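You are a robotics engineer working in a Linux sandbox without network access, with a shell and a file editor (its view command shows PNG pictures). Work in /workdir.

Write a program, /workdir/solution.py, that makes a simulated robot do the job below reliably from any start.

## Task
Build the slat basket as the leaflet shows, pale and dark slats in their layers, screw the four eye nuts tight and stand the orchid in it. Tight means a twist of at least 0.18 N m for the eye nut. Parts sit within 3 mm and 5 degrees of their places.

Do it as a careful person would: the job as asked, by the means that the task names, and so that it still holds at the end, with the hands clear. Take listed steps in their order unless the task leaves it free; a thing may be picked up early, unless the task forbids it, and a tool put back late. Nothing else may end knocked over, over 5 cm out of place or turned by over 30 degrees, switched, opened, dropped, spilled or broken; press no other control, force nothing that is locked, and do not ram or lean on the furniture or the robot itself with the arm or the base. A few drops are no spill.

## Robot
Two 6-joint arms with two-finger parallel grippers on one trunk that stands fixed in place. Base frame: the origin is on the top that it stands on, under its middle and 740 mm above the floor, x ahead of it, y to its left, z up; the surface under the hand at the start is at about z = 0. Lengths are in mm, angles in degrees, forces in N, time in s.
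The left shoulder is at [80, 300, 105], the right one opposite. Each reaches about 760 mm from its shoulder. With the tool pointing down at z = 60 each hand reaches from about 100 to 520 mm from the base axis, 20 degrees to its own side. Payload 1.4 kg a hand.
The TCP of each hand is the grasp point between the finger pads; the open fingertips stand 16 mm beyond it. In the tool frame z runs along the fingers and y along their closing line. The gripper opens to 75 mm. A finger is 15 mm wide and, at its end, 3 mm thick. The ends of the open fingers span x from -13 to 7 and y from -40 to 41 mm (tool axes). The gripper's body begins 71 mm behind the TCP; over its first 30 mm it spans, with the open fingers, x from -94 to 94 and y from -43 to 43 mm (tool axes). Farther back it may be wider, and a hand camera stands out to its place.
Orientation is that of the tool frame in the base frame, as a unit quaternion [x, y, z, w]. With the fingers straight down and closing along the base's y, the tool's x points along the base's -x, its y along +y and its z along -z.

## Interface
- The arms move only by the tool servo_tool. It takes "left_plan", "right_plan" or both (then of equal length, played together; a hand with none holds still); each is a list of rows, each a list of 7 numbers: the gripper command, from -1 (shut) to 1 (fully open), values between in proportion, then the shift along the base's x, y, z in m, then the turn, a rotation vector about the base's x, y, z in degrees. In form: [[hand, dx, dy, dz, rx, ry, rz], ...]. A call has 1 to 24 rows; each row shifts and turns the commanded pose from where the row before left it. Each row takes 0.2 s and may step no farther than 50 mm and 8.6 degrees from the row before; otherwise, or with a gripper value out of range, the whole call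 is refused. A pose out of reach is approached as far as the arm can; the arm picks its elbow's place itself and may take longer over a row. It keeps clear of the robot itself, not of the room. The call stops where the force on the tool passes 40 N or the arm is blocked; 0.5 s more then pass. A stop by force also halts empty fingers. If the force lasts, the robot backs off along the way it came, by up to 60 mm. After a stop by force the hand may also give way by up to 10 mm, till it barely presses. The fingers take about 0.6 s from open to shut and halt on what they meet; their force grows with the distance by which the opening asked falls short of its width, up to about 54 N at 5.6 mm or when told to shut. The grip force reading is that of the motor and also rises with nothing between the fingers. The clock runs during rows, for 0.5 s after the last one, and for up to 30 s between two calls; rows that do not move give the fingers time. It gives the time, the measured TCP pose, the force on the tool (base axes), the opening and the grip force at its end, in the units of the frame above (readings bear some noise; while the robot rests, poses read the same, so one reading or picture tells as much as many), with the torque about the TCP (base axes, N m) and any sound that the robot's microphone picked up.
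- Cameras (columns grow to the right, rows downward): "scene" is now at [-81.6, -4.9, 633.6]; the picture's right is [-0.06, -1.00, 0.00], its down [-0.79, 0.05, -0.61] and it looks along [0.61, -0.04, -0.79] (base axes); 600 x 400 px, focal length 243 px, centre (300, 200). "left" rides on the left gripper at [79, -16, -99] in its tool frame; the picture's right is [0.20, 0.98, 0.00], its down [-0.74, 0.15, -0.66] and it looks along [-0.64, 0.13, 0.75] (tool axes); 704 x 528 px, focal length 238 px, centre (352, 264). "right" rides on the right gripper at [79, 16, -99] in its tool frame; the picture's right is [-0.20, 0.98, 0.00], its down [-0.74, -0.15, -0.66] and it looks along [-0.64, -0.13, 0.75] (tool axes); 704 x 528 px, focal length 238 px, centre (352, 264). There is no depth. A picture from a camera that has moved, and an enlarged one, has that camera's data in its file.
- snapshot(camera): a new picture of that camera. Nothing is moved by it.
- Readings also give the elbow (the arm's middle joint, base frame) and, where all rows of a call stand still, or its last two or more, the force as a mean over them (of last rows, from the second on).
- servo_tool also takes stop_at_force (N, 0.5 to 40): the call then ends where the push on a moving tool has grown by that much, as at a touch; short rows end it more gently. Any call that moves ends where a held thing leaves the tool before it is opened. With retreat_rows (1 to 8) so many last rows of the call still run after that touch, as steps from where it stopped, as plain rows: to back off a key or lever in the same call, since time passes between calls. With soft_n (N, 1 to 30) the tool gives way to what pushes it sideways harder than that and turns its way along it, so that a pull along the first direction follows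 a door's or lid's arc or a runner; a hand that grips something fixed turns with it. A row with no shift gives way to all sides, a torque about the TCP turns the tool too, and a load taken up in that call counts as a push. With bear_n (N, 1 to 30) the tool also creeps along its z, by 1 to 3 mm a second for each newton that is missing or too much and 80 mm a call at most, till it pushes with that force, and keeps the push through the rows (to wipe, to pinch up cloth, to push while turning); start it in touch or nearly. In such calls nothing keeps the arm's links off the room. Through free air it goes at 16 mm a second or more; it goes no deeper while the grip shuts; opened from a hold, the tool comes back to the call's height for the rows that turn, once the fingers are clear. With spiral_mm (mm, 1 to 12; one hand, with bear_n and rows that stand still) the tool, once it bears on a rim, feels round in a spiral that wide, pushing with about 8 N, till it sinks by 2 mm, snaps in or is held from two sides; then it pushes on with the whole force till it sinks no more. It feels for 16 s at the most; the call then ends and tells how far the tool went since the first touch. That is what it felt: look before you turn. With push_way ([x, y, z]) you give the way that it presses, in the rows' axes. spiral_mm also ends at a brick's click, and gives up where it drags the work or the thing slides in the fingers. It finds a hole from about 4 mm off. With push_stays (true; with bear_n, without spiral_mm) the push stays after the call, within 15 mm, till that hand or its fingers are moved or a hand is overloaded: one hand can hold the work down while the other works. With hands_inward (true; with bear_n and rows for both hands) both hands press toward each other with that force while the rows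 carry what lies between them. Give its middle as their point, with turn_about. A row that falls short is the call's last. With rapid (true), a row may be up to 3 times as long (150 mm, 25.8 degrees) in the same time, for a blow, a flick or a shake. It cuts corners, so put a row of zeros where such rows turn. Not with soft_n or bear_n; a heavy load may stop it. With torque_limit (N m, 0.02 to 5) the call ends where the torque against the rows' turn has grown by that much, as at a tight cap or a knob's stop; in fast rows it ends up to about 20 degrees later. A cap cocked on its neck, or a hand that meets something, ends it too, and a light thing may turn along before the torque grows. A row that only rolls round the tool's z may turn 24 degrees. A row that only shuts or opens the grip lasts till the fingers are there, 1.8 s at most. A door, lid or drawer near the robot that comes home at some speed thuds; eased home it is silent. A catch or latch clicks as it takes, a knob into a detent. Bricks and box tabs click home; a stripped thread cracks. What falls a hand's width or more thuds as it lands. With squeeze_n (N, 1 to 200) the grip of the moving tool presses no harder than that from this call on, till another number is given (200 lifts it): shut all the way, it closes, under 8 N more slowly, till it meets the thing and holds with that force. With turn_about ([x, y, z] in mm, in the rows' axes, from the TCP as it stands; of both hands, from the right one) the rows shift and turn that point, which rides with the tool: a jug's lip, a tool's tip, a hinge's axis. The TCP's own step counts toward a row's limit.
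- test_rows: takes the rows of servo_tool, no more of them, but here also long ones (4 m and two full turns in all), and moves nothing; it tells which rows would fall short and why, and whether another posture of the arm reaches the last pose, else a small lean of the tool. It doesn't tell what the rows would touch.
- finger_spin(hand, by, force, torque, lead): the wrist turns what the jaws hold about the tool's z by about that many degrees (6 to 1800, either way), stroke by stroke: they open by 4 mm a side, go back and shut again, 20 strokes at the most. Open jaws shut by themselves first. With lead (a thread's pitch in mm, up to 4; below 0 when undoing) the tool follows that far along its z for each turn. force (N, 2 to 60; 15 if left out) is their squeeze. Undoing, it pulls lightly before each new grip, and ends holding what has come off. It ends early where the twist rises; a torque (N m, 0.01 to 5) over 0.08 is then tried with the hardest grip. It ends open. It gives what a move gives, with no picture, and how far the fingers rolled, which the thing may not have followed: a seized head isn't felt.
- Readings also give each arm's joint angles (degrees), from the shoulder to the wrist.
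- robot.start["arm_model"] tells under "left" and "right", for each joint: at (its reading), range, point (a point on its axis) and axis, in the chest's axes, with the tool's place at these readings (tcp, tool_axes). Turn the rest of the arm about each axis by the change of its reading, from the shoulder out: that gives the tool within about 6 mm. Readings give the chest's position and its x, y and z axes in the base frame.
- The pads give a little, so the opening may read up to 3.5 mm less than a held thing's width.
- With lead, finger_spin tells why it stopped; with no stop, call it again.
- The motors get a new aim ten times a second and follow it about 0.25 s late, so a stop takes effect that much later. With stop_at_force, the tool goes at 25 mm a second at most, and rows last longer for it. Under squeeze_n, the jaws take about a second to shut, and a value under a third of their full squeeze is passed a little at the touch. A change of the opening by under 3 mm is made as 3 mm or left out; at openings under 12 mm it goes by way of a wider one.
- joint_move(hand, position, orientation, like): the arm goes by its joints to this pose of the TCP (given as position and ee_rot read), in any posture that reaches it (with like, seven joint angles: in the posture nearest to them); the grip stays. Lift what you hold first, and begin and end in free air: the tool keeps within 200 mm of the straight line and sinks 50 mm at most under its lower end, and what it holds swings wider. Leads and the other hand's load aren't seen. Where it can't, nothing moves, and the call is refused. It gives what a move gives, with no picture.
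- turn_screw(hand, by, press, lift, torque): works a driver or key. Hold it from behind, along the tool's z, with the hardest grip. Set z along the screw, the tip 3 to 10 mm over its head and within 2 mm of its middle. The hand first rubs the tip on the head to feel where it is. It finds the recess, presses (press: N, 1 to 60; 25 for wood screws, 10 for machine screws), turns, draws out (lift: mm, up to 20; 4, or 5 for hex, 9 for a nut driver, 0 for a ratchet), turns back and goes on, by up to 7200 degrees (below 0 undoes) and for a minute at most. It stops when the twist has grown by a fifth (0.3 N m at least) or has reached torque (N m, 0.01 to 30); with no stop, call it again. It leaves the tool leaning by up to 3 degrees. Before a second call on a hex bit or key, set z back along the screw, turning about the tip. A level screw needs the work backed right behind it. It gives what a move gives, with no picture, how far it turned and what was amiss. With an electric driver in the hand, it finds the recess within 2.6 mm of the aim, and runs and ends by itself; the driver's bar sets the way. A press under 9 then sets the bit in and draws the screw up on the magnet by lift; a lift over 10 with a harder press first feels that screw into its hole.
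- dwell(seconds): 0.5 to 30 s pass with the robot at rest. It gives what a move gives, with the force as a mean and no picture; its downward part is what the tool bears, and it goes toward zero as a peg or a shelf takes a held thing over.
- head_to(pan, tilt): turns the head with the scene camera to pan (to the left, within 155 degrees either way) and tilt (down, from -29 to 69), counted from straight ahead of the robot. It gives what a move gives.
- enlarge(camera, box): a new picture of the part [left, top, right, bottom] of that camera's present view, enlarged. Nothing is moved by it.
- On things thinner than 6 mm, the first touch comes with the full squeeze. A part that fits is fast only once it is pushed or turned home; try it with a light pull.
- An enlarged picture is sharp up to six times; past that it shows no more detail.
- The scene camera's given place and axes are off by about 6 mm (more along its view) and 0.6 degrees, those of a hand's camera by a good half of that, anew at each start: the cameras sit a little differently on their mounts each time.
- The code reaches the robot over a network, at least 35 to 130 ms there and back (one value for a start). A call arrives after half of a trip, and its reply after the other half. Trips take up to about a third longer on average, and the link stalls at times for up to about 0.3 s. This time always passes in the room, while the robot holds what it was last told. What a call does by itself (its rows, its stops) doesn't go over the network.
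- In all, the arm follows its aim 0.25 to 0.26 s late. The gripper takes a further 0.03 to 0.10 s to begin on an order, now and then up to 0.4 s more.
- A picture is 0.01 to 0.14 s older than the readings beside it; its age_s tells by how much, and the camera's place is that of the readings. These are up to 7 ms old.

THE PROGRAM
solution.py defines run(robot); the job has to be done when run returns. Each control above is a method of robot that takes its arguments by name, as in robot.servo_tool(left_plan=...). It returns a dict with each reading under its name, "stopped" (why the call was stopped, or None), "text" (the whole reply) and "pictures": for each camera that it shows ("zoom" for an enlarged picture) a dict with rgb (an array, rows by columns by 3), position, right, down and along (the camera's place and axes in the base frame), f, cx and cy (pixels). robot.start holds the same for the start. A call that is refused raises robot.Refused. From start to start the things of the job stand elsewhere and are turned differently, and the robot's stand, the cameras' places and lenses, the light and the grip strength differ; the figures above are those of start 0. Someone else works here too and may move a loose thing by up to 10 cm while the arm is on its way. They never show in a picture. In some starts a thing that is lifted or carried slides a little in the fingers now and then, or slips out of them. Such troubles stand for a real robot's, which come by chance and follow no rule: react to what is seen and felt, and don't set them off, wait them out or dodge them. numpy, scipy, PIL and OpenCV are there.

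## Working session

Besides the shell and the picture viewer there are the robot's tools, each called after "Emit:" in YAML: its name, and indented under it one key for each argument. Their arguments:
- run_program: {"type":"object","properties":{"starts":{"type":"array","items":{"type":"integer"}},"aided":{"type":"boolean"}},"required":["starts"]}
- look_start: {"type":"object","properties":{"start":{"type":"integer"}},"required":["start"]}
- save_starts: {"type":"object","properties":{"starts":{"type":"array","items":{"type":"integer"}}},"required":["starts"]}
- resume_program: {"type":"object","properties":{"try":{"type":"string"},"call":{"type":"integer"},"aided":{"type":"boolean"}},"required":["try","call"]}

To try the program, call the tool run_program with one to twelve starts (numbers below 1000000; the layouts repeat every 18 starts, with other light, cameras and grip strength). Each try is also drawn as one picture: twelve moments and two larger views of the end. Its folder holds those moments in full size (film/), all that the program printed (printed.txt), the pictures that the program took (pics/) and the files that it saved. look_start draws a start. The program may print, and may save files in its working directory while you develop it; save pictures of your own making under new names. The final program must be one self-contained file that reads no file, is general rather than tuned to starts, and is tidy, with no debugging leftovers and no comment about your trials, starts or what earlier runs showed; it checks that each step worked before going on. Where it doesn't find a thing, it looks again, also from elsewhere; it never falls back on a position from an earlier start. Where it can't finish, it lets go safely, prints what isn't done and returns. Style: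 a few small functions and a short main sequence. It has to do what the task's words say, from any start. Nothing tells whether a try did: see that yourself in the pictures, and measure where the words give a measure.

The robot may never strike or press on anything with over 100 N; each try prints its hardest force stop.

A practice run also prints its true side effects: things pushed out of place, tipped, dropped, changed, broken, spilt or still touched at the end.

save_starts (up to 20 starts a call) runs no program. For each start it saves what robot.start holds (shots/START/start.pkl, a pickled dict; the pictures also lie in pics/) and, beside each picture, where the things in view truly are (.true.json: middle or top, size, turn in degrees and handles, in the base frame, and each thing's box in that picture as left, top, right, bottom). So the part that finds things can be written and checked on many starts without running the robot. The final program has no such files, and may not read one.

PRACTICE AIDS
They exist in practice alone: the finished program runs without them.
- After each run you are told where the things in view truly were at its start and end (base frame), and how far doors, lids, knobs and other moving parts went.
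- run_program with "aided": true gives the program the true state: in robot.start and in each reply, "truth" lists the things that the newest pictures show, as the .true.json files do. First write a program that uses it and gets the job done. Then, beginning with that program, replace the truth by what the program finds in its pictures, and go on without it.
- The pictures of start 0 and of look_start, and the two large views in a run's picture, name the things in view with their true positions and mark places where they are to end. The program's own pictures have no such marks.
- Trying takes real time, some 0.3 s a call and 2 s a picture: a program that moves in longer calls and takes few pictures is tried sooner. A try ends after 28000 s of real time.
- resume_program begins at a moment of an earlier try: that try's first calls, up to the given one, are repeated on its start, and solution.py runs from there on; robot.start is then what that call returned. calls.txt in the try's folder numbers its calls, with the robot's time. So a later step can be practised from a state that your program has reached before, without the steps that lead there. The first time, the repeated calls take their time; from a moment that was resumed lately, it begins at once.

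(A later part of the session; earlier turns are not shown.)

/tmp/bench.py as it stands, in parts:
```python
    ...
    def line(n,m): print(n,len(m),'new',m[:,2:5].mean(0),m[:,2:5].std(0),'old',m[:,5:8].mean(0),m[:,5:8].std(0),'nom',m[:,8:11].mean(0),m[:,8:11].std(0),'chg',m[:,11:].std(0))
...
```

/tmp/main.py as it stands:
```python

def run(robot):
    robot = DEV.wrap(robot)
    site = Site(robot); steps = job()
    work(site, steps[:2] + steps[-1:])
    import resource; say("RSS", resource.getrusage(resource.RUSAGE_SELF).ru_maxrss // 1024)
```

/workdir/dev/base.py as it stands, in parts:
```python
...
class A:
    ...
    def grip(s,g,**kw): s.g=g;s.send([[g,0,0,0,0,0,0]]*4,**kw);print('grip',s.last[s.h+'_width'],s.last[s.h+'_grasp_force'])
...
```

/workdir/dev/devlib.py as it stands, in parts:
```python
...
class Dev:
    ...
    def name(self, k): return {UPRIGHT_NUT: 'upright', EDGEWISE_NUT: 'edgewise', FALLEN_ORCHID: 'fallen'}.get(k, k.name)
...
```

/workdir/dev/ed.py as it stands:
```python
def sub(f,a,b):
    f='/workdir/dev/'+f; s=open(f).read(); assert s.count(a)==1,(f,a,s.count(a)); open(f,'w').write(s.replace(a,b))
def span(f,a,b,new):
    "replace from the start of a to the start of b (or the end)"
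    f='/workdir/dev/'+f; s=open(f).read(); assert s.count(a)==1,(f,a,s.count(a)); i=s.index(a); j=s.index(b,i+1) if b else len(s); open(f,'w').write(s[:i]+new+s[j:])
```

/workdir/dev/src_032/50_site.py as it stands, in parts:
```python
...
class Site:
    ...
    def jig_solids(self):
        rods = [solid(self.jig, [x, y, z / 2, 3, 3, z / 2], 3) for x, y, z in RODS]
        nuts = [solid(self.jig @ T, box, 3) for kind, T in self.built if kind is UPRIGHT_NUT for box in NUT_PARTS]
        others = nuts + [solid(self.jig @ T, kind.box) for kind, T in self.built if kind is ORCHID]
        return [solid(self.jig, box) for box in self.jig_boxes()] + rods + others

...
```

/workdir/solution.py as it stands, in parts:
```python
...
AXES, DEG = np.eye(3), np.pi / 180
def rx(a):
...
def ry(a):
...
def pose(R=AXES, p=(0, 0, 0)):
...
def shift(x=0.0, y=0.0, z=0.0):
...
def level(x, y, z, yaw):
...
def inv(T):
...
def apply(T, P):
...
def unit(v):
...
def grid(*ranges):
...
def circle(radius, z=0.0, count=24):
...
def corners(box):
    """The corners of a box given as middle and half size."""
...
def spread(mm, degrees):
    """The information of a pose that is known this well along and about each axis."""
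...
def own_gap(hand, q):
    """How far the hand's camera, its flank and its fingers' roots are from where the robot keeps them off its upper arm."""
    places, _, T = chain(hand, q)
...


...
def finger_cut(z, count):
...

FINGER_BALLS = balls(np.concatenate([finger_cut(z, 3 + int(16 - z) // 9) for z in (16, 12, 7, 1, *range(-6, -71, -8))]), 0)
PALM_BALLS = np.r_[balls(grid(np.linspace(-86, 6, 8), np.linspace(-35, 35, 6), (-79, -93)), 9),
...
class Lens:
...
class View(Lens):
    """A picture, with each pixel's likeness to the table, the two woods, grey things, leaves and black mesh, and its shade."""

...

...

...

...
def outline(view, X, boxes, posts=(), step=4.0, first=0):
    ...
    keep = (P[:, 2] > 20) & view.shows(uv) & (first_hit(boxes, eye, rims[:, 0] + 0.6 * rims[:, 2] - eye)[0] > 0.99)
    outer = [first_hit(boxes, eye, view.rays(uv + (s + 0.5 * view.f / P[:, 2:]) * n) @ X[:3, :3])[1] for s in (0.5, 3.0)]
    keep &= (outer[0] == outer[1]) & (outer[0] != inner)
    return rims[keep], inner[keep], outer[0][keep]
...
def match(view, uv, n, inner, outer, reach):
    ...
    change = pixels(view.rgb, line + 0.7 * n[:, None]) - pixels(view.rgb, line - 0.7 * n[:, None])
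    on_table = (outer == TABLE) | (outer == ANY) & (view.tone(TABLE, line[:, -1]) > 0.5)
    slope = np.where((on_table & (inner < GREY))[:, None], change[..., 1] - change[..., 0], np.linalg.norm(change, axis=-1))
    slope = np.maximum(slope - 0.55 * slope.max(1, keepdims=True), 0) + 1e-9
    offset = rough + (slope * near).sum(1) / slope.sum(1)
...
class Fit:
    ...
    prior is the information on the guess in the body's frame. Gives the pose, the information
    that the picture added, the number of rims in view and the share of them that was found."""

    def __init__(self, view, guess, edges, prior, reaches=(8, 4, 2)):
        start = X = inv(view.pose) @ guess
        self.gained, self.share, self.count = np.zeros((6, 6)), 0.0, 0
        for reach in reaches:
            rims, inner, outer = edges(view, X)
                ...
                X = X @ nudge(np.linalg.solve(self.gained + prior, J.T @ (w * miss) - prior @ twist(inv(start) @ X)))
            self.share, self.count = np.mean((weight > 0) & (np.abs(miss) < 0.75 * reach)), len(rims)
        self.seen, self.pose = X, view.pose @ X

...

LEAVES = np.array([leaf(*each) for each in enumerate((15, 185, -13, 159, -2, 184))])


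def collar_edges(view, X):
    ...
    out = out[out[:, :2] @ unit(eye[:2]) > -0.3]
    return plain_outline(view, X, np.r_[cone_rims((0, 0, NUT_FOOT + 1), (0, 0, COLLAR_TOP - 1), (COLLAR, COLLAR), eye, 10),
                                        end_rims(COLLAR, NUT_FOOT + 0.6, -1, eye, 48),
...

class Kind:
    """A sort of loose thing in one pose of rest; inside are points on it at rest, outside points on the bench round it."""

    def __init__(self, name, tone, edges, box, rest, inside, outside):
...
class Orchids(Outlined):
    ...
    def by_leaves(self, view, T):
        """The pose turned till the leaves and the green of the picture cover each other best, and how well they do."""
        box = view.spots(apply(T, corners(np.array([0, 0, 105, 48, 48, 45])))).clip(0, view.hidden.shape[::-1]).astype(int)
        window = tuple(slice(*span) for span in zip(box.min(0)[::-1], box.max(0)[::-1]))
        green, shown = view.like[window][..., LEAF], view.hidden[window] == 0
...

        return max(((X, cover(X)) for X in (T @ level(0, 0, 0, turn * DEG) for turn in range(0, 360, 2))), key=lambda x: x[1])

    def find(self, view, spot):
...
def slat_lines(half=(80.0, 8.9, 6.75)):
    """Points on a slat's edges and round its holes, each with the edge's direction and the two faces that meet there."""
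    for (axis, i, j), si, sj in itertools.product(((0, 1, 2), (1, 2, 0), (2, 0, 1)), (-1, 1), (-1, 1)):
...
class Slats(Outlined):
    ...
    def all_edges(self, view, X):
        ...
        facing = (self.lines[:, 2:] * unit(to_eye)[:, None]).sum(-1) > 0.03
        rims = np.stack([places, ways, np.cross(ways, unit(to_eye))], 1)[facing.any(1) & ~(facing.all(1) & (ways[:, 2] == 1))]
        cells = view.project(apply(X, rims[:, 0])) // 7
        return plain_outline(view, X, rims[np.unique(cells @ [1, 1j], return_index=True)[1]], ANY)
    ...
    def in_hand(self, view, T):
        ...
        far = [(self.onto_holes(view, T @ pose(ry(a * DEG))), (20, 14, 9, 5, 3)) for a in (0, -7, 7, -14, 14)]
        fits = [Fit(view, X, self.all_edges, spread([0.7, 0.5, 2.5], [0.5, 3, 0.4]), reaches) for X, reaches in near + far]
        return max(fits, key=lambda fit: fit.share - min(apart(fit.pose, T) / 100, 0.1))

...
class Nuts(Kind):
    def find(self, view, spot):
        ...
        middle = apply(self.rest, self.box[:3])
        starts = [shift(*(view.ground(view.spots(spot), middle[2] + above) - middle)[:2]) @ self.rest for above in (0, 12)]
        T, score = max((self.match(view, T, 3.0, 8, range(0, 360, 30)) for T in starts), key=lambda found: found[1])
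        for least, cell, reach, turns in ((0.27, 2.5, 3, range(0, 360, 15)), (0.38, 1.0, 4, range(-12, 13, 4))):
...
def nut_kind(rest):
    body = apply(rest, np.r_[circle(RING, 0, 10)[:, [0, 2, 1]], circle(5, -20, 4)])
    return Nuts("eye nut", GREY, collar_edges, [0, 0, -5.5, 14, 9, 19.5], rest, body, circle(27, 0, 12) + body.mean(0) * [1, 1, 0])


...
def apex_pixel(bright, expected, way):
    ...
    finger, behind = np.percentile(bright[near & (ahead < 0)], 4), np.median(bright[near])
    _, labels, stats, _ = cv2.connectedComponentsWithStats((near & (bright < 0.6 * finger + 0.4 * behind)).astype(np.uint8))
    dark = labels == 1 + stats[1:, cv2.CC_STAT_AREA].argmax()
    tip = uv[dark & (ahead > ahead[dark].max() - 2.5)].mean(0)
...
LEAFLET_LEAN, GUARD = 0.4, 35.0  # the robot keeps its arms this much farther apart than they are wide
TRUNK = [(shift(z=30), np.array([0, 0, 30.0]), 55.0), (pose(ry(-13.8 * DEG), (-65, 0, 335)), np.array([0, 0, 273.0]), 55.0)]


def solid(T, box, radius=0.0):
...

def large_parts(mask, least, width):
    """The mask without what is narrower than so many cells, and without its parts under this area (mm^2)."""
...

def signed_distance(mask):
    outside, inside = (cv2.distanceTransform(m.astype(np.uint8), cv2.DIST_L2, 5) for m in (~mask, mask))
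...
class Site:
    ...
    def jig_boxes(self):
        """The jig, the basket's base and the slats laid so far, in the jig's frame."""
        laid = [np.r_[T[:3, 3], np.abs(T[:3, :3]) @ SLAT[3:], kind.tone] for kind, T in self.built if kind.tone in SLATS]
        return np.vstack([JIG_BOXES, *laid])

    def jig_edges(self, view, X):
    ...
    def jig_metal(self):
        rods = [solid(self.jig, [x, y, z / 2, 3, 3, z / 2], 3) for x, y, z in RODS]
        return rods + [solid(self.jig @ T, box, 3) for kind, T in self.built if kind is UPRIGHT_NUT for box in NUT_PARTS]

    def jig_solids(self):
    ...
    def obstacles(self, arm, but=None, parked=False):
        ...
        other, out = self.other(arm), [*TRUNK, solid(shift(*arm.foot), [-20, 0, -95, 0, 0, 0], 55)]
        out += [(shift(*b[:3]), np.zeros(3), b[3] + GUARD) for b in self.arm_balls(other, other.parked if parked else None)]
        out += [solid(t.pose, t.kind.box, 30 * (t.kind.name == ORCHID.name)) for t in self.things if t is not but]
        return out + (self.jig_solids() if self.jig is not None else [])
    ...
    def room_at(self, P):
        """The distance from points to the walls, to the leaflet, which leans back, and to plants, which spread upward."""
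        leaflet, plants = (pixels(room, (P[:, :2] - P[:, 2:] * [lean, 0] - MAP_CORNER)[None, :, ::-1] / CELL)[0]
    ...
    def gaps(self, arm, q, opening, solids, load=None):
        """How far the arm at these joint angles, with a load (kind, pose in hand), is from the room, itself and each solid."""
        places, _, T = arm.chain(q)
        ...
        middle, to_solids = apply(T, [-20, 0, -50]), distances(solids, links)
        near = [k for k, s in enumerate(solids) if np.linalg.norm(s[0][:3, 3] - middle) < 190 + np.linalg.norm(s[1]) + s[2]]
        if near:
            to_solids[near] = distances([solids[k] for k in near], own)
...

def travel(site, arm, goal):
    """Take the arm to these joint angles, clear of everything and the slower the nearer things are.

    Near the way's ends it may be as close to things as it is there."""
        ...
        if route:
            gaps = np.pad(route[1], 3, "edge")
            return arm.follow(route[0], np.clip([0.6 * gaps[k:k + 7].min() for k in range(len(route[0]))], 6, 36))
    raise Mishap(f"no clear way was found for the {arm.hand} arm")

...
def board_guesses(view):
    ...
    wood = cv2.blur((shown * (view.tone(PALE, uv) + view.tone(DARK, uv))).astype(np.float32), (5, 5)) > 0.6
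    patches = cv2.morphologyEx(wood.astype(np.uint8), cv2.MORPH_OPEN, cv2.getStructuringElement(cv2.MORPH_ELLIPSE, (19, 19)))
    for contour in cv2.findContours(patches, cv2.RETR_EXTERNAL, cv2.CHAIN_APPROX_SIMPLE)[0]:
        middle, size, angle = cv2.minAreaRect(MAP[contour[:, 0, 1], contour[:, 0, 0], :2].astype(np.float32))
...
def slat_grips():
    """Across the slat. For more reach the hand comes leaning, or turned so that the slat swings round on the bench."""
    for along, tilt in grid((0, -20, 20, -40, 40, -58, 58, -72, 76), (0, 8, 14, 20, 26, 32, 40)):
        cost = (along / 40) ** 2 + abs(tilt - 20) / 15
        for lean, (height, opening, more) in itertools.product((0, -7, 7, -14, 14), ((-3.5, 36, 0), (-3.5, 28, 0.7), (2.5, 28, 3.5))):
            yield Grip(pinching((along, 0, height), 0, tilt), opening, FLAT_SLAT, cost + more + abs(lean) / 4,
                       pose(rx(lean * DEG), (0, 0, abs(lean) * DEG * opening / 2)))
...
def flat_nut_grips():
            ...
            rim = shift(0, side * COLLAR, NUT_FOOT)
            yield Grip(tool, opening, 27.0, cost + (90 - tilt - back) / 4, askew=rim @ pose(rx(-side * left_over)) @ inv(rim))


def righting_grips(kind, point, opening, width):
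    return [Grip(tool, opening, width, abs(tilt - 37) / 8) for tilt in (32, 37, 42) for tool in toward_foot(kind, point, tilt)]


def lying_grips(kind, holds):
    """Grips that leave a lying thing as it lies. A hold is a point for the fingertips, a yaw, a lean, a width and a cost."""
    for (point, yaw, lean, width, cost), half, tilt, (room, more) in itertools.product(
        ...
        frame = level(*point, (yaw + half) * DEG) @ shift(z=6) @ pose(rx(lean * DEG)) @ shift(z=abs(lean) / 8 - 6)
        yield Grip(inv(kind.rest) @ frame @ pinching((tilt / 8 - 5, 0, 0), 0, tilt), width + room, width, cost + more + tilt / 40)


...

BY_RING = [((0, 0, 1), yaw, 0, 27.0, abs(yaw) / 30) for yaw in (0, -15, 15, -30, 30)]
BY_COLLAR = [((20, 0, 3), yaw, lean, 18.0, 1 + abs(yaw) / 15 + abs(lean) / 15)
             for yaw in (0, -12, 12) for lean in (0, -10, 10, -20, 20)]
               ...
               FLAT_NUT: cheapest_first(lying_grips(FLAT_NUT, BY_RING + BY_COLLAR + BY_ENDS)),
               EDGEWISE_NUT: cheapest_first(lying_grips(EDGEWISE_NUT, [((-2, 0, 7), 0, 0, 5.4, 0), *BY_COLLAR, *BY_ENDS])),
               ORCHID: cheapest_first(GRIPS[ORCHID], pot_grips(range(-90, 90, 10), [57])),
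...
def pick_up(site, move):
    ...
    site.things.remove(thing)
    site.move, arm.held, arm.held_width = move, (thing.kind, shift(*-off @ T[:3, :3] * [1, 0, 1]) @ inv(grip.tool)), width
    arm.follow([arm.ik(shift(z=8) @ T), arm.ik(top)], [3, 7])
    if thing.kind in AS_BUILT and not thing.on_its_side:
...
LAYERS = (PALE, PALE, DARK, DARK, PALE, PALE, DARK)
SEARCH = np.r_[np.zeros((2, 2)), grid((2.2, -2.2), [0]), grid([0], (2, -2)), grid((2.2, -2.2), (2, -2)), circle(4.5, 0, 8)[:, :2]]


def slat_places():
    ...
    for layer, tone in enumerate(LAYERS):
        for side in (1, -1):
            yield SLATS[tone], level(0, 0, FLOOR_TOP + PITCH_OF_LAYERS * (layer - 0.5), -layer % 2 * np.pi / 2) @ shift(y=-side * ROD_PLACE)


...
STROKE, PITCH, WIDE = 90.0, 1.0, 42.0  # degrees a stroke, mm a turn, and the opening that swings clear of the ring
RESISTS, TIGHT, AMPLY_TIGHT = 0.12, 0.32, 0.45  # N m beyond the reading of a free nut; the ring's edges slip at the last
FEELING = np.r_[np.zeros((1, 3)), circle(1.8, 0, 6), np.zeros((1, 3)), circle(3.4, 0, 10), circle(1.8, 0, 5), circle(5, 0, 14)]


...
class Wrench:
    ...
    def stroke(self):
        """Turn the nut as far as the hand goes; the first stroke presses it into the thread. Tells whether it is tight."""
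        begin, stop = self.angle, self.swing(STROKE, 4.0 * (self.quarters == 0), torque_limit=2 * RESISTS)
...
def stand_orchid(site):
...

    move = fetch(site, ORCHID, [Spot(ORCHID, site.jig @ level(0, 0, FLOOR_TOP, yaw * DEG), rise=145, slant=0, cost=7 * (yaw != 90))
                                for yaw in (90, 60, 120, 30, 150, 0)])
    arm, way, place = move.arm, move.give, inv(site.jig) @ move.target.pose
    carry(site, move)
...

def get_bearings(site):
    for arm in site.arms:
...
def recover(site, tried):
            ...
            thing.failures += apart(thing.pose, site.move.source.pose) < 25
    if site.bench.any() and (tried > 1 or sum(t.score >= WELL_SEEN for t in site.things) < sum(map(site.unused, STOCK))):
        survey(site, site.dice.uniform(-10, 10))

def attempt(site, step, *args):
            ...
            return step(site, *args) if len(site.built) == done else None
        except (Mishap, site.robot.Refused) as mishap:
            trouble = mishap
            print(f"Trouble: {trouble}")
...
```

```bash
cd /workdir/dev; cat > /tmp/e.py <<'EOF'
from ed import *
G,V,T,A,S,U,H,B,N,O,M=['src/'+f+'.py' for f in ('10_geometry','20_vision','30_things','40_arm','50_site','60_survey','70_handling','80_basket','82_nuts','85_orchid','90_main')]
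sub(G,'''"""How far the hand's camera, its flank and its fingers' roots are from where the robot keeps them off its upper arm."""''',
 '''"""How much nearer the robot would let the hand's camera, flank and finger roots come to its upper arm."""''')
sub(G,'''FINGER_BALLS = balls(np.concatenate([finger_cut(z, 3 + int(16 - z) // 9) for z in (16, 12, 7, 1, *range(-6, -71, -8))]), 0)''',
 '''FINGER_BALLS = balls(np.concatenate([finger_cut(z, 3 + (16 - z) // 9) for z in (16, 12, 7, 1, *range(-6, -71, -8))]), 0)''')
sub(V,'''"""A picture, with each pixel's likeness to the table, the two woods, grey things, leaves and black mesh, and its shade."""''',
 '''"""A picture, with each pixel's shade and its likeness to the table, the woods, metal, leaves and black mesh."""''')
sub(V,'''    outer = [first_hit(boxes, eye, view.rays(uv + (s + 0.5 * view.f / P[:, 2:]) * n) @ X[:3, :3])[1] for s in (0.5, 3.0)]
''','''    beside = [uv + (step + 0.5 * view.f / P[:, 2:]) * n for step in (0.5, 3.0)]
    outer = [first_hit(boxes, eye, view.rays(spots) @ X[:3, :3])[1] for spots in beside]
''')
sub(V,'''    on_table = (outer == TABLE) | (outer == ANY) & (view.tone(TABLE, line[:, -1]) > 0.5)
    slope = np.where((on_table & (inner < GREY))[:, None], change[..., 1] - change[..., 0], np.linalg.norm(change, axis=-1))
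''','''    wood_on_table = (inner < GREY) & ((outer == TABLE) | (outer == ANY) & (view.tone(TABLE, line[:, -1]) > 0.5))
    slope = np.where(wood_on_table[:, None], change[..., 1] - change[..., 0], np.linalg.norm(change, axis=-1))
''')
span(T,'''    return plain_outline(view, X, np.r_[cone_rims((0, 0, NUT_FOOT + 1)''','''

class Kind:''','''    sides = cone_rims((0, 0, NUT_FOOT + 1), (0, 0, COLLAR_TOP - 1), (COLLAR, COLLAR), eye, 10)
    top = np.stack([COLLAR * out + [0, 0, COLLAR_TOP], np.cross(AXES[2], out), out], 1)
    return plain_outline(view, X, np.r_[sides, end_rims(COLLAR, NUT_FOOT + 0.6, -1, eye, 48), top], ANY)
''')
sub(T,'''"""A sort of loose thing in one pose of rest; inside are points on it at rest, outside points on the bench round it."""''',
 '''"""A sort of loose thing in one pose of rest; inside are points on it, outside points on the bench round it."""''')
sub(T,'''        box = view.spots(apply(T, corners(np.array([0, 0, 105, 48, 48, 45])))).clip(0, view.hidden.shape[::-1]).astype(int)
''','''        box = view.spots(apply(T, corners(FOLIAGE))).clip(0, view.hidden.shape[::-1]).astype(int)
''')
sub(T,'''LEAVES = np.array([leaf(*each) for each in enumerate((15, 185, -13, 159, -2, 184))])
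''','''LEAVES = np.array([leaf(*each) for each in enumerate((15, 185, -13, 159, -2, 184))])
FOLIAGE = np.array([0, 0, 105, 48, 48, 45])  # a box round the leaves, however they are turned
''')
sub(T,'''        return max(((X, cover(X)) for X in (T @ level(0, 0, 0, turn * DEG) for turn in range(0, 360, 2))), key=lambda x: x[1])
''','''        best = max((T @ level(0, 0, 0, turn * DEG) for turn in range(0, 360, 2)), key=cover)
        return best, cover(best)
''')
sub(T,'''"""Points on a slat's edges and round its holes, each with the edge's direction and the two faces that meet there."""''',
 '''"""Points on a slat's edges and round its holes, each with the edge's direction and its two faces' normals."""''')
sub(T,'''        rims = np.stack([places, ways, np.cross(ways, unit(to_eye))], 1)[facing.any(1) & ~(facing.all(1) & (ways[:, 2] == 1))]
''','''        faint = facing.all(1) & (ways[:, 2] == 1)
        rims = np.stack([places, ways, np.cross(ways, unit(to_eye))], 1)[facing.any(1) & ~faint]
''')
sub(T,'''        fits = [Fit(view, X, self.all_edges, spread([0.7, 0.5, 2.5], [0.5, 3, 0.4]), reaches) for X, reaches in near + far]
''','''        prior = spread([0.7, 0.5, 2.5], [0.5, 3, 0.4])
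        fits = [Fit(view, X, self.all_edges, prior, reaches) for X, reaches in near + far]
''')
sub(T,'''        starts = [shift(*(view.ground(view.spots(spot), middle[2] + above) - middle)[:2]) @ self.rest for above in (0, 12)]
''','''        starts = [shift(*(view.ground(view.spots(spot), middle[2] + up) - middle)[:2]) @ self.rest for up in (0, 12)]
''')
sub(T,'''    return Nuts("eye nut", GREY, collar_edges, [0, 0, -5.5, 14, 9, 19.5], rest, body, circle(27, 0, 12) + body.mean(0) * [1, 1, 0])
''','''    beside = circle(27, 0, 12) + body.mean(0) * [1, 1, 0]
    return Nuts("eye nut", GREY, collar_edges, [0, 0, -5.5, 14, 9, 19.5], rest, body, beside)
''')
sub(A,'''    _, labels, stats, _ = cv2.connectedComponentsWithStats((near & (bright < 0.6 * finger + 0.4 * behind)).astype(np.uint8))
''','''    _, labels, stats, _ = cv2.connectedComponentsWithStats(np.uint8(near & (bright < 0.6 * finger + 0.4 * behind)))
''')
sub(S,'''TRUNK = [(shift(z=30), np.array([0, 0, 30.0]), 55.0), (pose(ry(-13.8 * DEG), (-65, 0, 335)), np.array([0, 0, 273.0]), 55.0)]
''','''TRUNK = [(shift(z=30), np.array([0, 0, 30.0]), 55.0),
         (pose(ry(-13.8 * DEG), (-65, 0, 335)), np.array([0, 0, 273.0]), 55.0)]
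''')
span(S,'''def large_parts(''','''def signed_distance''','''def wide_parts(mask, width):
    """The mask without what is narrower than so many cells."""
    disc = cv2.getStructuringElement(cv2.MORPH_ELLIPSE, (width, width))
    return cv2.morphologyEx(mask.astype(np.uint8), cv2.MORPH_OPEN, disc)


def large_parts(mask, least, width):
    """Those of the wide parts that cover more than this area (mm^2)."""
    _, labels, stats, _ = cv2.connectedComponentsWithStats(wide_parts(mask, width))
    return (labels > 0) & (stats[labels, cv2.CC_STAT_AREA] * CELL ** 2 > least)


''')
sub(U,'''    patches = cv2.morphologyEx(wood.astype(np.uint8), cv2.MORPH_OPEN, cv2.getStructuringElement(cv2.MORPH_ELLIPSE, (19, 19)))
    for contour in cv2.findContours(patches, cv2.RETR''','''    for contour in cv2.findContours(wide_parts(wood, 19), cv2.RETR''')
sub(S,'''        laid = [np.r_[T[:3, 3], np.abs(T[:3, :3]) @ SLAT[3:], kind.tone] for kind, T in self.built if kind.tone in SLATS]
''','''        laid = [np.r_[T[:3, 3], np.abs(T[:3, :3]) @ SLAT[3:], kind.tone]
                for kind, T in self.built if kind.tone in SLATS]
''')
sub(S,'''        return rods + [solid(self.jig @ T, box, 3) for kind, T in self.built if kind is UPRIGHT_NUT for box in NUT_PARTS]
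''','''        nuts = [solid(self.jig @ T, box, 3) for kind, T in self.built if kind is UPRIGHT_NUT for box in NUT_PARTS]
        return rods + nuts
''')
sub(S,'''        out += [(shift(*b[:3]), np.zeros(3), b[3] + GUARD) for b in self.arm_balls(other, other.parked if parked else None)]
''','''        others_balls = self.arm_balls(other, other.parked if parked else None)
        out += [(shift(*ball[:3]), np.zeros(3), ball[3] + GUARD) for ball in others_balls]
''')
sub(S,'''"""The distance from points to the walls, to the leaflet, which leans back, and to plants, which spread upward."""''',
 '''"""The distance from points to the walls, the leaflet, which leans back, and plants, which spread upward."""''')
sub(S,'''"""How far the arm at these joint angles, with a load (kind, pose in hand), is from the room, itself and each solid."""''',
 '''"""How far the arm at q, with a load (kind, pose in hand), is from the room, from itself and from each solid."""''')
sub(S,'''        near = [k for k, s in enumerate(solids) if np.linalg.norm(s[0][:3, 3] - middle) < 190 + np.linalg.norm(s[1]) + s[2]]
''','''        near = [k for k, (frame, half, radius) in enumerate(solids)
                if np.linalg.norm(frame[:3, 3] - middle) < 190 + np.linalg.norm(half) + radius]
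''')
sub(S,'''            gaps = np.pad(route[1], 3, "edge")
            return arm.follow(route[0], np.clip([0.6 * gaps[k:k + 7].min() for k in range(len(route[0]))], 6, 36))
''','''            return arm.follow(route[0], route_steps(route[1]))
''')
sub(S,'''def travel(site, arm, goal):
    """Take the arm to these joint angles, clear of everything and the slower the nearer things are.
''','''def route_steps(clearances):
    """The pace along a route: the slower the nearer things are, and easing off at the end, lest the arm swing."""
    gaps, count = np.pad(clearances, 3, "edge"), len(clearances)
    return np.clip([min(0.6 * gaps[k:k + 7].min(), 8 * (count - k)) for k in range(count)], 6, 36)


def travel(site, arm, goal):
    """Take the arm to these joint angles, clear of everything.
''')
sub(H,'''        for lean, (height, opening, more) in itertools.product((0, -7, 7, -14, 14), ((-3.5, 36, 0), (-3.5, 28, 0.7), (2.5, 28, 3.5))):
''','''        for lean, (height, opening, more) in itertools.product((0, -7, 7, -14, 14), bites):
''')
sub(H,'''    for along, tilt in grid((0, -20, 20, -40, 40, -58, 58, -72, 76), (0, 8, 14, 20, 26, 32, 40)):
''','''    bites = (-3.5, 36, 0), (-3.5, 28, 0.7), (2.5, 28, 3.5)  # the fingertips' height, the opening and the added cost
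    for along, tilt in grid((0, -20, 20, -40, 40, -58, 58, -72, 76), (0, 8, 14, 20, 26, 32, 40)):
''')
sub(H,'''            yield Grip(tool, opening, 27.0, cost + (90 - tilt - back) / 4, askew=rim @ pose(rx(-side * left_over)) @ inv(rim))
''','''            askew = rim @ pose(rx(-side * left_over)) @ inv(rim)
            yield Grip(tool, opening, 27.0, cost + (90 - tilt - back) / 4, askew=askew)
''')
sub(H,'''    return [Grip(tool, opening, width, abs(tilt - 37) / 8) for tilt in (32, 37, 42) for tool in toward_foot(kind, point, tilt)]
''','''    return [Grip(tool, opening, width, abs(tilt - 37) / 8)
            for tilt in (32, 37, 42) for tool in toward_foot(kind, point, tilt)]
''')
sub(H,'''"""Grips that leave a lying thing as it lies. A hold is a point for the fingertips, a yaw, a lean, a width and a cost."""''',
 '''"""Grips that leave a lying thing as it lies. A hold is the fingertips' point, a yaw, a lean, a width and a cost."""''')
sub(H,'''        yield Grip(inv(kind.rest) @ frame @ pinching((tilt / 8 - 5, 0, 0), 0, tilt), width + room, width, cost + more + tilt / 40)
''','''        tool = inv(kind.rest) @ frame @ pinching((tilt / 8 - 5, 0, 0), 0, tilt)
        yield Grip(tool, width + room, width, cost + more + tilt / 40)
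''')
sub(H,'''BY_RING = [((0, 0, 1), yaw, 0, 27.0, abs(yaw) / 30) for yaw in (0, -15, 15, -30, 30)]
''','''BY_RING = [((0, 0, 1), yaw, 0, 27.0 + abs(yaw) / 30, abs(yaw) / 30) for yaw in (0, -15, 15, -30, 30)]
BY_RING_FACES = [((-2, 0, 7), 0, 0, 5.4, 0)]
''')
sub(H,'''[((-2, 0, 7), 0, 0, 5.4, 0), *BY_COLLAR, *BY_ENDS]''','''BY_RING_FACES + BY_COLLAR + BY_ENDS''')
sub(H,'''    site.move, arm.held, arm.held_width = move, (thing.kind, shift(*-off @ T[:3, :3] * [1, 0, 1]) @ inv(grip.tool)), width
''','''    seat = shift(*-off @ T[:3, :3] * [1, 0, 1]) @ inv(grip.tool)
    site.move, arm.held, arm.held_width = move, (thing.kind, seat), width
''')
sub(B,'''SEARCH = np.r_[np.zeros((2, 2)), grid((2.2, -2.2), [0]), grid([0], (2, -2)), grid((2.2, -2.2), (2, -2)), circle(4.5, 0, 8)[:, :2]]
''','''SEARCH = np.r_[np.zeros((2, 2)), grid((2.2, -2.2), [0]), grid([0], (2, -2)), grid((2.2, -2.2), (2, -2)),
               circle(4.5, 0, 8)[:, :2]]  # where a slat is tried, one after the other, beside its sighted place
''')
sub(B,'''        for side in (1, -1):
            yield SLATS[tone], level(0, 0, FLOOR_TOP + PITCH_OF_LAYERS * (layer - 0.5), -layer % 2 * np.pi / 2) @ shift(y=-side * ROD_PLACE)
''','''        middle = level(0, 0, FLOOR_TOP + PITCH_OF_LAYERS * (layer - 0.5), layer % 2 * np.pi / 2)
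        for side in (-1, 1):
            yield SLATS[tone], middle @ shift(y=side * ROD_PLACE)
''')
sub(N,'''RESISTS, TIGHT, AMPLY_TIGHT = 0.12, 0.32, 0.45  # N m beyond the reading of a free nut; the ring's edges slip at the last
FEELING = np.r_[np.zeros((1, 3)), circle(1.8, 0, 6), np.zeros((1, 3)), circle(3.4, 0, 10), circle(1.8, 0, 5), circle(5, 0, 14)]
''','''RESISTS, TIGHT = 0.12, 0.32  # N m beyond the reading of a free nut
AMPLY_TIGHT = 0.45  # for a grip on the ring's faces; its edges slip before that
FEELING = np.r_[np.zeros((1, 3)), circle(1.8, 0, 6), np.zeros((1, 3)), circle(3.4, 0, 10), circle(1.8, 0, 5),
                circle(5, 0, 14)]  # where a nut is tried, one after the other, beside the rod's sighted place
''')
sub(N,'''"""Turn the nut as far as the hand goes; the first stroke presses it into the thread. Tells whether it is tight."""''',
 '''"""Turn the nut as far as the hand goes, at first pressing it into the thread. Tells whether it is tight."""''')
sub(O,'''    move = fetch(site, ORCHID, [Spot(ORCHID, site.jig @ level(0, 0, FLOOR_TOP, yaw * DEG), rise=145, slant=0, cost=7 * (yaw != 90))
                                for yaw in (90, 60, 120, 30, 150, 0)])
''','''    spots = [Spot(ORCHID, site.jig @ level(0, 0, FLOOR_TOP, yaw * DEG), rise=145, slant=0, cost=7 * (yaw != 90))
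             for yaw in (90, 60, 120, 30, 150, 0)]
    move = fetch(site, ORCHID, spots)
''')
sub(M,'''    if site.bench.any() and (tried > 1 or sum(t.score >= WELL_SEEN for t in site.things) < sum(map(site.unused, STOCK))):
''','''    missing = sum(thing.score >= WELL_SEEN for thing in site.things) < sum(map(site.unused, STOCK))
    if site.bench.any() and (tried > 1 or missing):
''')
EOF
PYTHONPATH=. python3 /tmp/e.py; grep -n '.\{121,\}' src/*.py | grep -v '#DBG' | cut -c1-200; python3 mk.py --final; grep -n 'DEV\|say(\|traceback\|DBG' ../solution.py
```

```text
2211 lines
```

```bash
cd /workdir/dev; cat > /tmp/lint.py <<'EOF'
import ast,re,builtins
s=open('/workdir/solution.py').read(); t=ast.parse(s)
loads={n.id for n in ast.walk(t) if isinstance(n,ast.Name) and isinstance(n.ctx,ast.Load)}
attrs={n.attr for n in ast.walk(t) if isinstance(n,ast.Attribute) and isinstance(n.ctx,ast.Load)}
for n in ast.walk(t):
    if isinstance(n,ast.FunctionDef):
        L={m.id for m in ast.walk(n) if isinstance(m,ast.Name) and isinstance(m.ctx,ast.Load)}
        St={m.id for m in ast.walk(n) if isinstance(m,ast.Name) and isinstance(m.ctx,ast.Store)}
        for x in St-L-{'_'}: print('unused local',n.name,x)
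        for a in n.args.args:
            if a.arg not in L and a.arg!='self': print('unused arg',n.name,a.arg)
        if n.name not in loads and n.name not in attrs and not n.name.startswith('__'): print('unused def',n.name)
        if n.end_lineno-n.lineno>24: print('long',n.name,n.end_lineno-n.lineno)
    if isinstance(n,ast.ClassDef) and n.name not in loads: print('unused class',n.name)
    if isinstance(n,ast.Attribute) and isinstance(n.ctx,ast.Store) and n.attr not in attrs: print('unused attr',n.attr)
top=set()
for n in t.body:
    if isinstance(n,ast.Assign):
        for m in ast.walk(n):
            if isinstance(m,ast.Name) and isinstance(m.ctx,ast.Store):
                top.add(m.id)
                if m.id not in loads: print('unused global',m.id)
allst={m.id for m in ast.walk(t) if isinstance(m,ast.Name) and isinstance(m.ctx,ast.Store)}|{n.name for n in ast.walk(t) if isinstance(n,(ast.FunctionDef,ast.ClassDef))}|{a.arg for n in ast.walk(t) if isinstance(n,ast.arguments) for a in n.args+n.kwonlyargs+[x for x in (n.vararg,n.kwarg) if x]}|{'np','cv2','Rot','copy','itertools','mishap'}
print('undefined',loads-allst-set(dir(builtins)))
EOF
python3 /tmp/lint.py; cat > /tmp/cmp.py <<'EOF'
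import glob,numpy as np
def load(d):
    s=''.join(l for f in sorted(glob.glob(d+'/*.py')) for l in open(f) if not l.rstrip().endswith('#DBG'))
    g={}; exec(s,g); return g
a,b=load('/workdir/dev/src_039'),load('/workdir/dev/src')
print(np.allclose(a['FINGER_BALLS'],b['FINGER_BALLS']), all(np.allclose(x[1],y[1]) and x[0].name==y[0].name for x,y in zip(a['FINISHED'],b['FINISHED'])))
for n in ('GRIPS','RELAY_GRIPS'):
    for (k,u),(l,v) in zip(a[n].items(),b[n].items()):
        print(n,k.name,len(u),len(v),all(np.allclose(x.tool,y.tool) and x.cost==y.cost and np.allclose(x.askew,y.askew) for x,y in zip(u,v)),all(x.width==y.width for x,y in zip(u,v)))
print(b['route_steps'](np.full(10,100.)), b['route_steps'](np.full(1,100.)))
EOF
python3 /tmp/cmp.py; cat devlib.py | head -80
```

```text
unused arg closely view
unused attr count
unused attr count
undefined set()
True True
GRIPS pale slat 1057 1057 True True
GRIPS dark slat 1057 1057 True True
GRIPS eye nut 16 16 True True
GRIPS eye nut 6 6 True True
GRIPS eye nut 5 5 True True
GRIPS orchid 54 54 True True
GRIPS orchid 6 6 True True
RELAY_GRIPS pale slat 1057 1057 True True
RELAY_GRIPS dark slat 1057 1057 True True
RELAY_GRIPS eye nut 552 552 True False
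RELAY_GRIPS eye nut 456 456 True True
RELAY_GRIPS eye nut 5 5 True True
RELAY_GRIPS orchid 72 72 True True
RELAY_GRIPS orchid 120 120 True True
[36. 36. 36. 36. 36. 36. 32. 24. 16.  8.] [8]


import pickle, time as _time, os, traceback
np.set_printoptions(precision=2, suppress=True, linewidth=200)
class Dev:
    """development recorder"""
    n = 0; pics = 0; t = 0.0; f = None
    def wrap(self, robot):
        self._r = robot; self.start = robot.start; self.Refused = robot.Refused
        self.f = open('log.pkl', 'wb'); self.put('start', {}, robot.start); self.out = open('say.txt', 'w'); self.t0 = _time.time()
        return self
    def put(self, name, kw, r):
        d = {k: v for k, v in r.items() if k != 'pictures'}
        d['pictures'] = {c: {k: v for k, v in p.items() if k != 'rgb'} for c, p in r.get('pictures', {}).items()}
        self.t = r.get('time', self.t)
        if self.f: pickle.dump((self.n, name, kw, d), self.f); self.f.flush()
    def view(self, arm, view):
        view.n = self.n
        self.put('note:view', dict(hand=arm.hand, pose=view.pose, tool=arm.where(), tint=arm.tint, width=float(arm.value('width')), margin=arm.mask_margin), {})
    def name(self, k): return {UPRIGHT_NUT: 'upright', EDGEWISE_NUT: 'edgewise', FALLEN_ORCHID: 'fallen'}.get(k, k.name)
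    def note(self, name, **kw): self.put('note:' + name, kw, {})
    def tips(self, arm, bright, found):
        im = np.repeat(np.clip(bright, 0, 255)[..., None], 3, 2).astype(np.uint8)
        for p in found: cv2.circle(im, tuple(np.round(p).astype(int).tolist()), 2, (0, 0, 255), -1)
        cv2.imwrite(f'tips_{arm.hand}.jpg', im)
    def keep(self, name, views): self.note(name, ns=[v.n for v in views], hidden=[np.packbits(v.hidden) for v in views])
    def save(self, site, tag):
        nm = self.name
        def thing(t): return (nm(t.kind), t.pose, t.score, t.failures)
        d = {k: v for k, v in site.__dict__.items() if k not in ('arms', 'calibration', 'things', 'built', 'dice', 'move', 'robot', 'shunned')}
        d['things'] = [thing(t) for t in site.things]; d['built'] = [(nm(k), T) for k, T in site.built]
        d['arms'] = [{k: (v if k != 'held' or v is None else (nm(v[0]), v[1])) for k, v in a.__dict__.items() if k != 'robot'} for a in site.arms]
        for a in d['arms']: a['reply'] = {k: v for k, v in a['reply'].items() if k != 'pictures'}; a['picture'] = dict(a['picture'], rgb=a['picture']['rgb'].shape)
        d['jig'] = site.jig; d['sights'] = [(a.hand, *r) for a, *r in site.calibration.sights]
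        import gzip; pickle.dump(d, gzip.open(f'state_{tag}_{self.n}.pkl', 'wb', 1)); say('saved', tag, self.n)
    def load(self, robot, path):
        import gzip; d = pickle.load(gzip.open(path, 'rb')); kinds = {self.name(k): k for k in KINDS}
        site = Site.__new__(Site); site.arms = []; site.robot = robot; site.move = None; site.shunned = []
        for a in d.pop('arms'):
            arm = Arm.__new__(Arm); arm.__dict__.update(dict(sent=a['aim'], parked=PARKED, held_width=0.0), **a); arm.robot = robot; arm.picture['rgb'] = np.zeros(arm.picture['rgb'], np.uint8); site.arms.append(arm)
            if arm.held: arm.held = (kinds[arm.held[0]], arm.held[1])
        by = {a.hand: a for a in site.arms}
        site.calibration = Calibration(site.arms); site.calibration.jig = d.pop('jig'); site.calibration.sights = [(by[h], *r) for h, *r in d.pop('sights')]
        site.things = []
        for k, T, s, f in d.pop('things'): site.things.append(Thing(kinds[k], T, s)); site.things[-1].failures = f
        site.built = [(kinds[k], T) for k, T in d.pop('built')]; site.dice = np.random.default_rng(1); site.__dict__.update(d)
        return site
    def __getattr__(self, name):
        if name.startswith('_') or name == 'out': raise AttributeError(name)
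        fn = getattr(self._r, name)
        def call(**kw):
            self.n += 1
            r = fn(**kw); self.put(name, kw, r); return r
        return call
DEV = Dev()
def say(*a):
    s = ' '.join(str(round(float(x), 2)) if isinstance(x, (float, np.floating)) else str(x) for x in a)
    if hasattr(DEV, 'out'): print(f'[{DEV.n} {DEV.t:.0f}s {_time.time() - DEV.t0:.0f}r]', s, file=DEV.out, flush=True)
    else: print(s)
```

```bash
cd /workdir/dev; cat > /tmp/e.py <<'EOF'
from ed import *
G,V,T,A,S,U,H,B,N,O,M=['src/'+f+'.py' for f in ('10_geometry','20_vision','30_things','40_arm','50_site','60_survey','70_handling','80_basket','82_nuts','85_orchid','90_main')]
sub(V,'''    that the picture added, the number of rims in view and the share of them that was found."""''','''    that the picture added, and the share of the rims in view that was found."""''')
sub(V,'''        self.gained, self.share, self.count = np.zeros((6, 6)), 0.0, 0
''','''        self.gained, self.share = np.zeros((6, 6)), 0.0
        self.count = 0  #DBG
''')
sub(V,'''            self.share, self.count = np.mean((weight > 0) & (np.abs(miss) < 0.75 * reach)), len(rims)
''','''            self.share = np.mean((weight > 0) & (np.abs(miss) < 0.75 * reach))
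            self.count = len(rims)  #DBG
''')
sub(M,'''def get_bearings(site):''','''TROUBLES = (Mishap, ValueError, cv2.error)  # the last two come of a picture that shows nothing to go by


def get_bearings(site):''')
sub(M,'''        except (Mishap, site.robot.Refused) as mishap:
            trouble = mishap''','''        except (*TROUBLES, site.robot.Refused) as mishap:
            trouble = mishap''')
sub(M,'''    except (Mishap, site.robot.Refused) as mishap:
        print(f"The arms''','''    except (*TROUBLES, site.robot.Refused) as mishap:
        print(f"The arms''')
EOF
PYTHONPATH=. python3 /tmp/e.py; python3 mk.py --final; python3 /tmp/lint.py; grep -n '.\{121,\}' ../solution.py; tail -60 ../solution.py; md5sum ../solution.py; rm -rf src_040; cp -r src src_040; cp ../solution.py final_040.py; df -h /workdir | tail -1
```

```text
2214 lines
unused arg closely view
undefined set()
def free_hands(site):
    for arm in sorted(site.arms, key=lambda arm: not arm.held):
        free_hand(site, arm)


def recover(site, tried):
    """Free the hands, note the move that gave trouble, and look over the bench where something is missing."""
    free_hands(site)
    if site.move:
        site.shun(site.move.arm, site.move.take, site.move.give)
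        for thing in site.things:
            thing.failures += apart(thing.pose, site.move.source.pose) < 25
    missing = sum(thing.score >= WELL_SEEN for thing in site.things) < sum(map(site.unused, STOCK))
    if site.bench.any() and (tried > 1 or missing):
        survey(site, site.dice.uniform(-10, 10))


def attempt(site, step, *args):
    """Do a step, and where it goes wrong, set things right and do it again."""
    done, site.shunned = len(site.built), []
    for tried in range(8):
        try:
            if tried:
                recover(site, tried)
            return step(site, *args) if len(site.built) == done else None
        except (*TROUBLES, site.robot.Refused) as mishap:
            trouble = mishap
            print(f"Trouble: {trouble}")
    raise Mishap(trouble)


def job():
    return [("raise the hands", raise_hands),
            ("look over the bench", get_bearings),
            *((f"lay slat {k + 1}", lay_slat, *slat) for k, slat in enumerate(slat_places())),
            *((f"screw on eye nut {k + 1}", fit_nut, rod) for k, rod in enumerate(RODS)),
            ("stand the orchid in the basket", stand_orchid)]


def stand_clear(site):
    free_hands(site)
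    for arm in site.arms:
        park(site, arm)


def work(site, steps):
    try:
        while steps:
            attempt(site, *steps[0][1:])
            steps.pop(0)
    except Mishap as mishap:
        print(f"Gave up, as {mishap}. Not done: " + "; ".join(step[0] for step in steps))
    try:
        stand_clear(site)
    except (*TROUBLES, site.robot.Refused) as mishap:
        print(f"The arms are not parked, as {mishap}")


def run(robot):
    work(Site(robot), job())
7b00ab21c4722571cfca7a03ce1d2b49  ../solution.py
/dev/vda        252G   13G   69G  16% /
```

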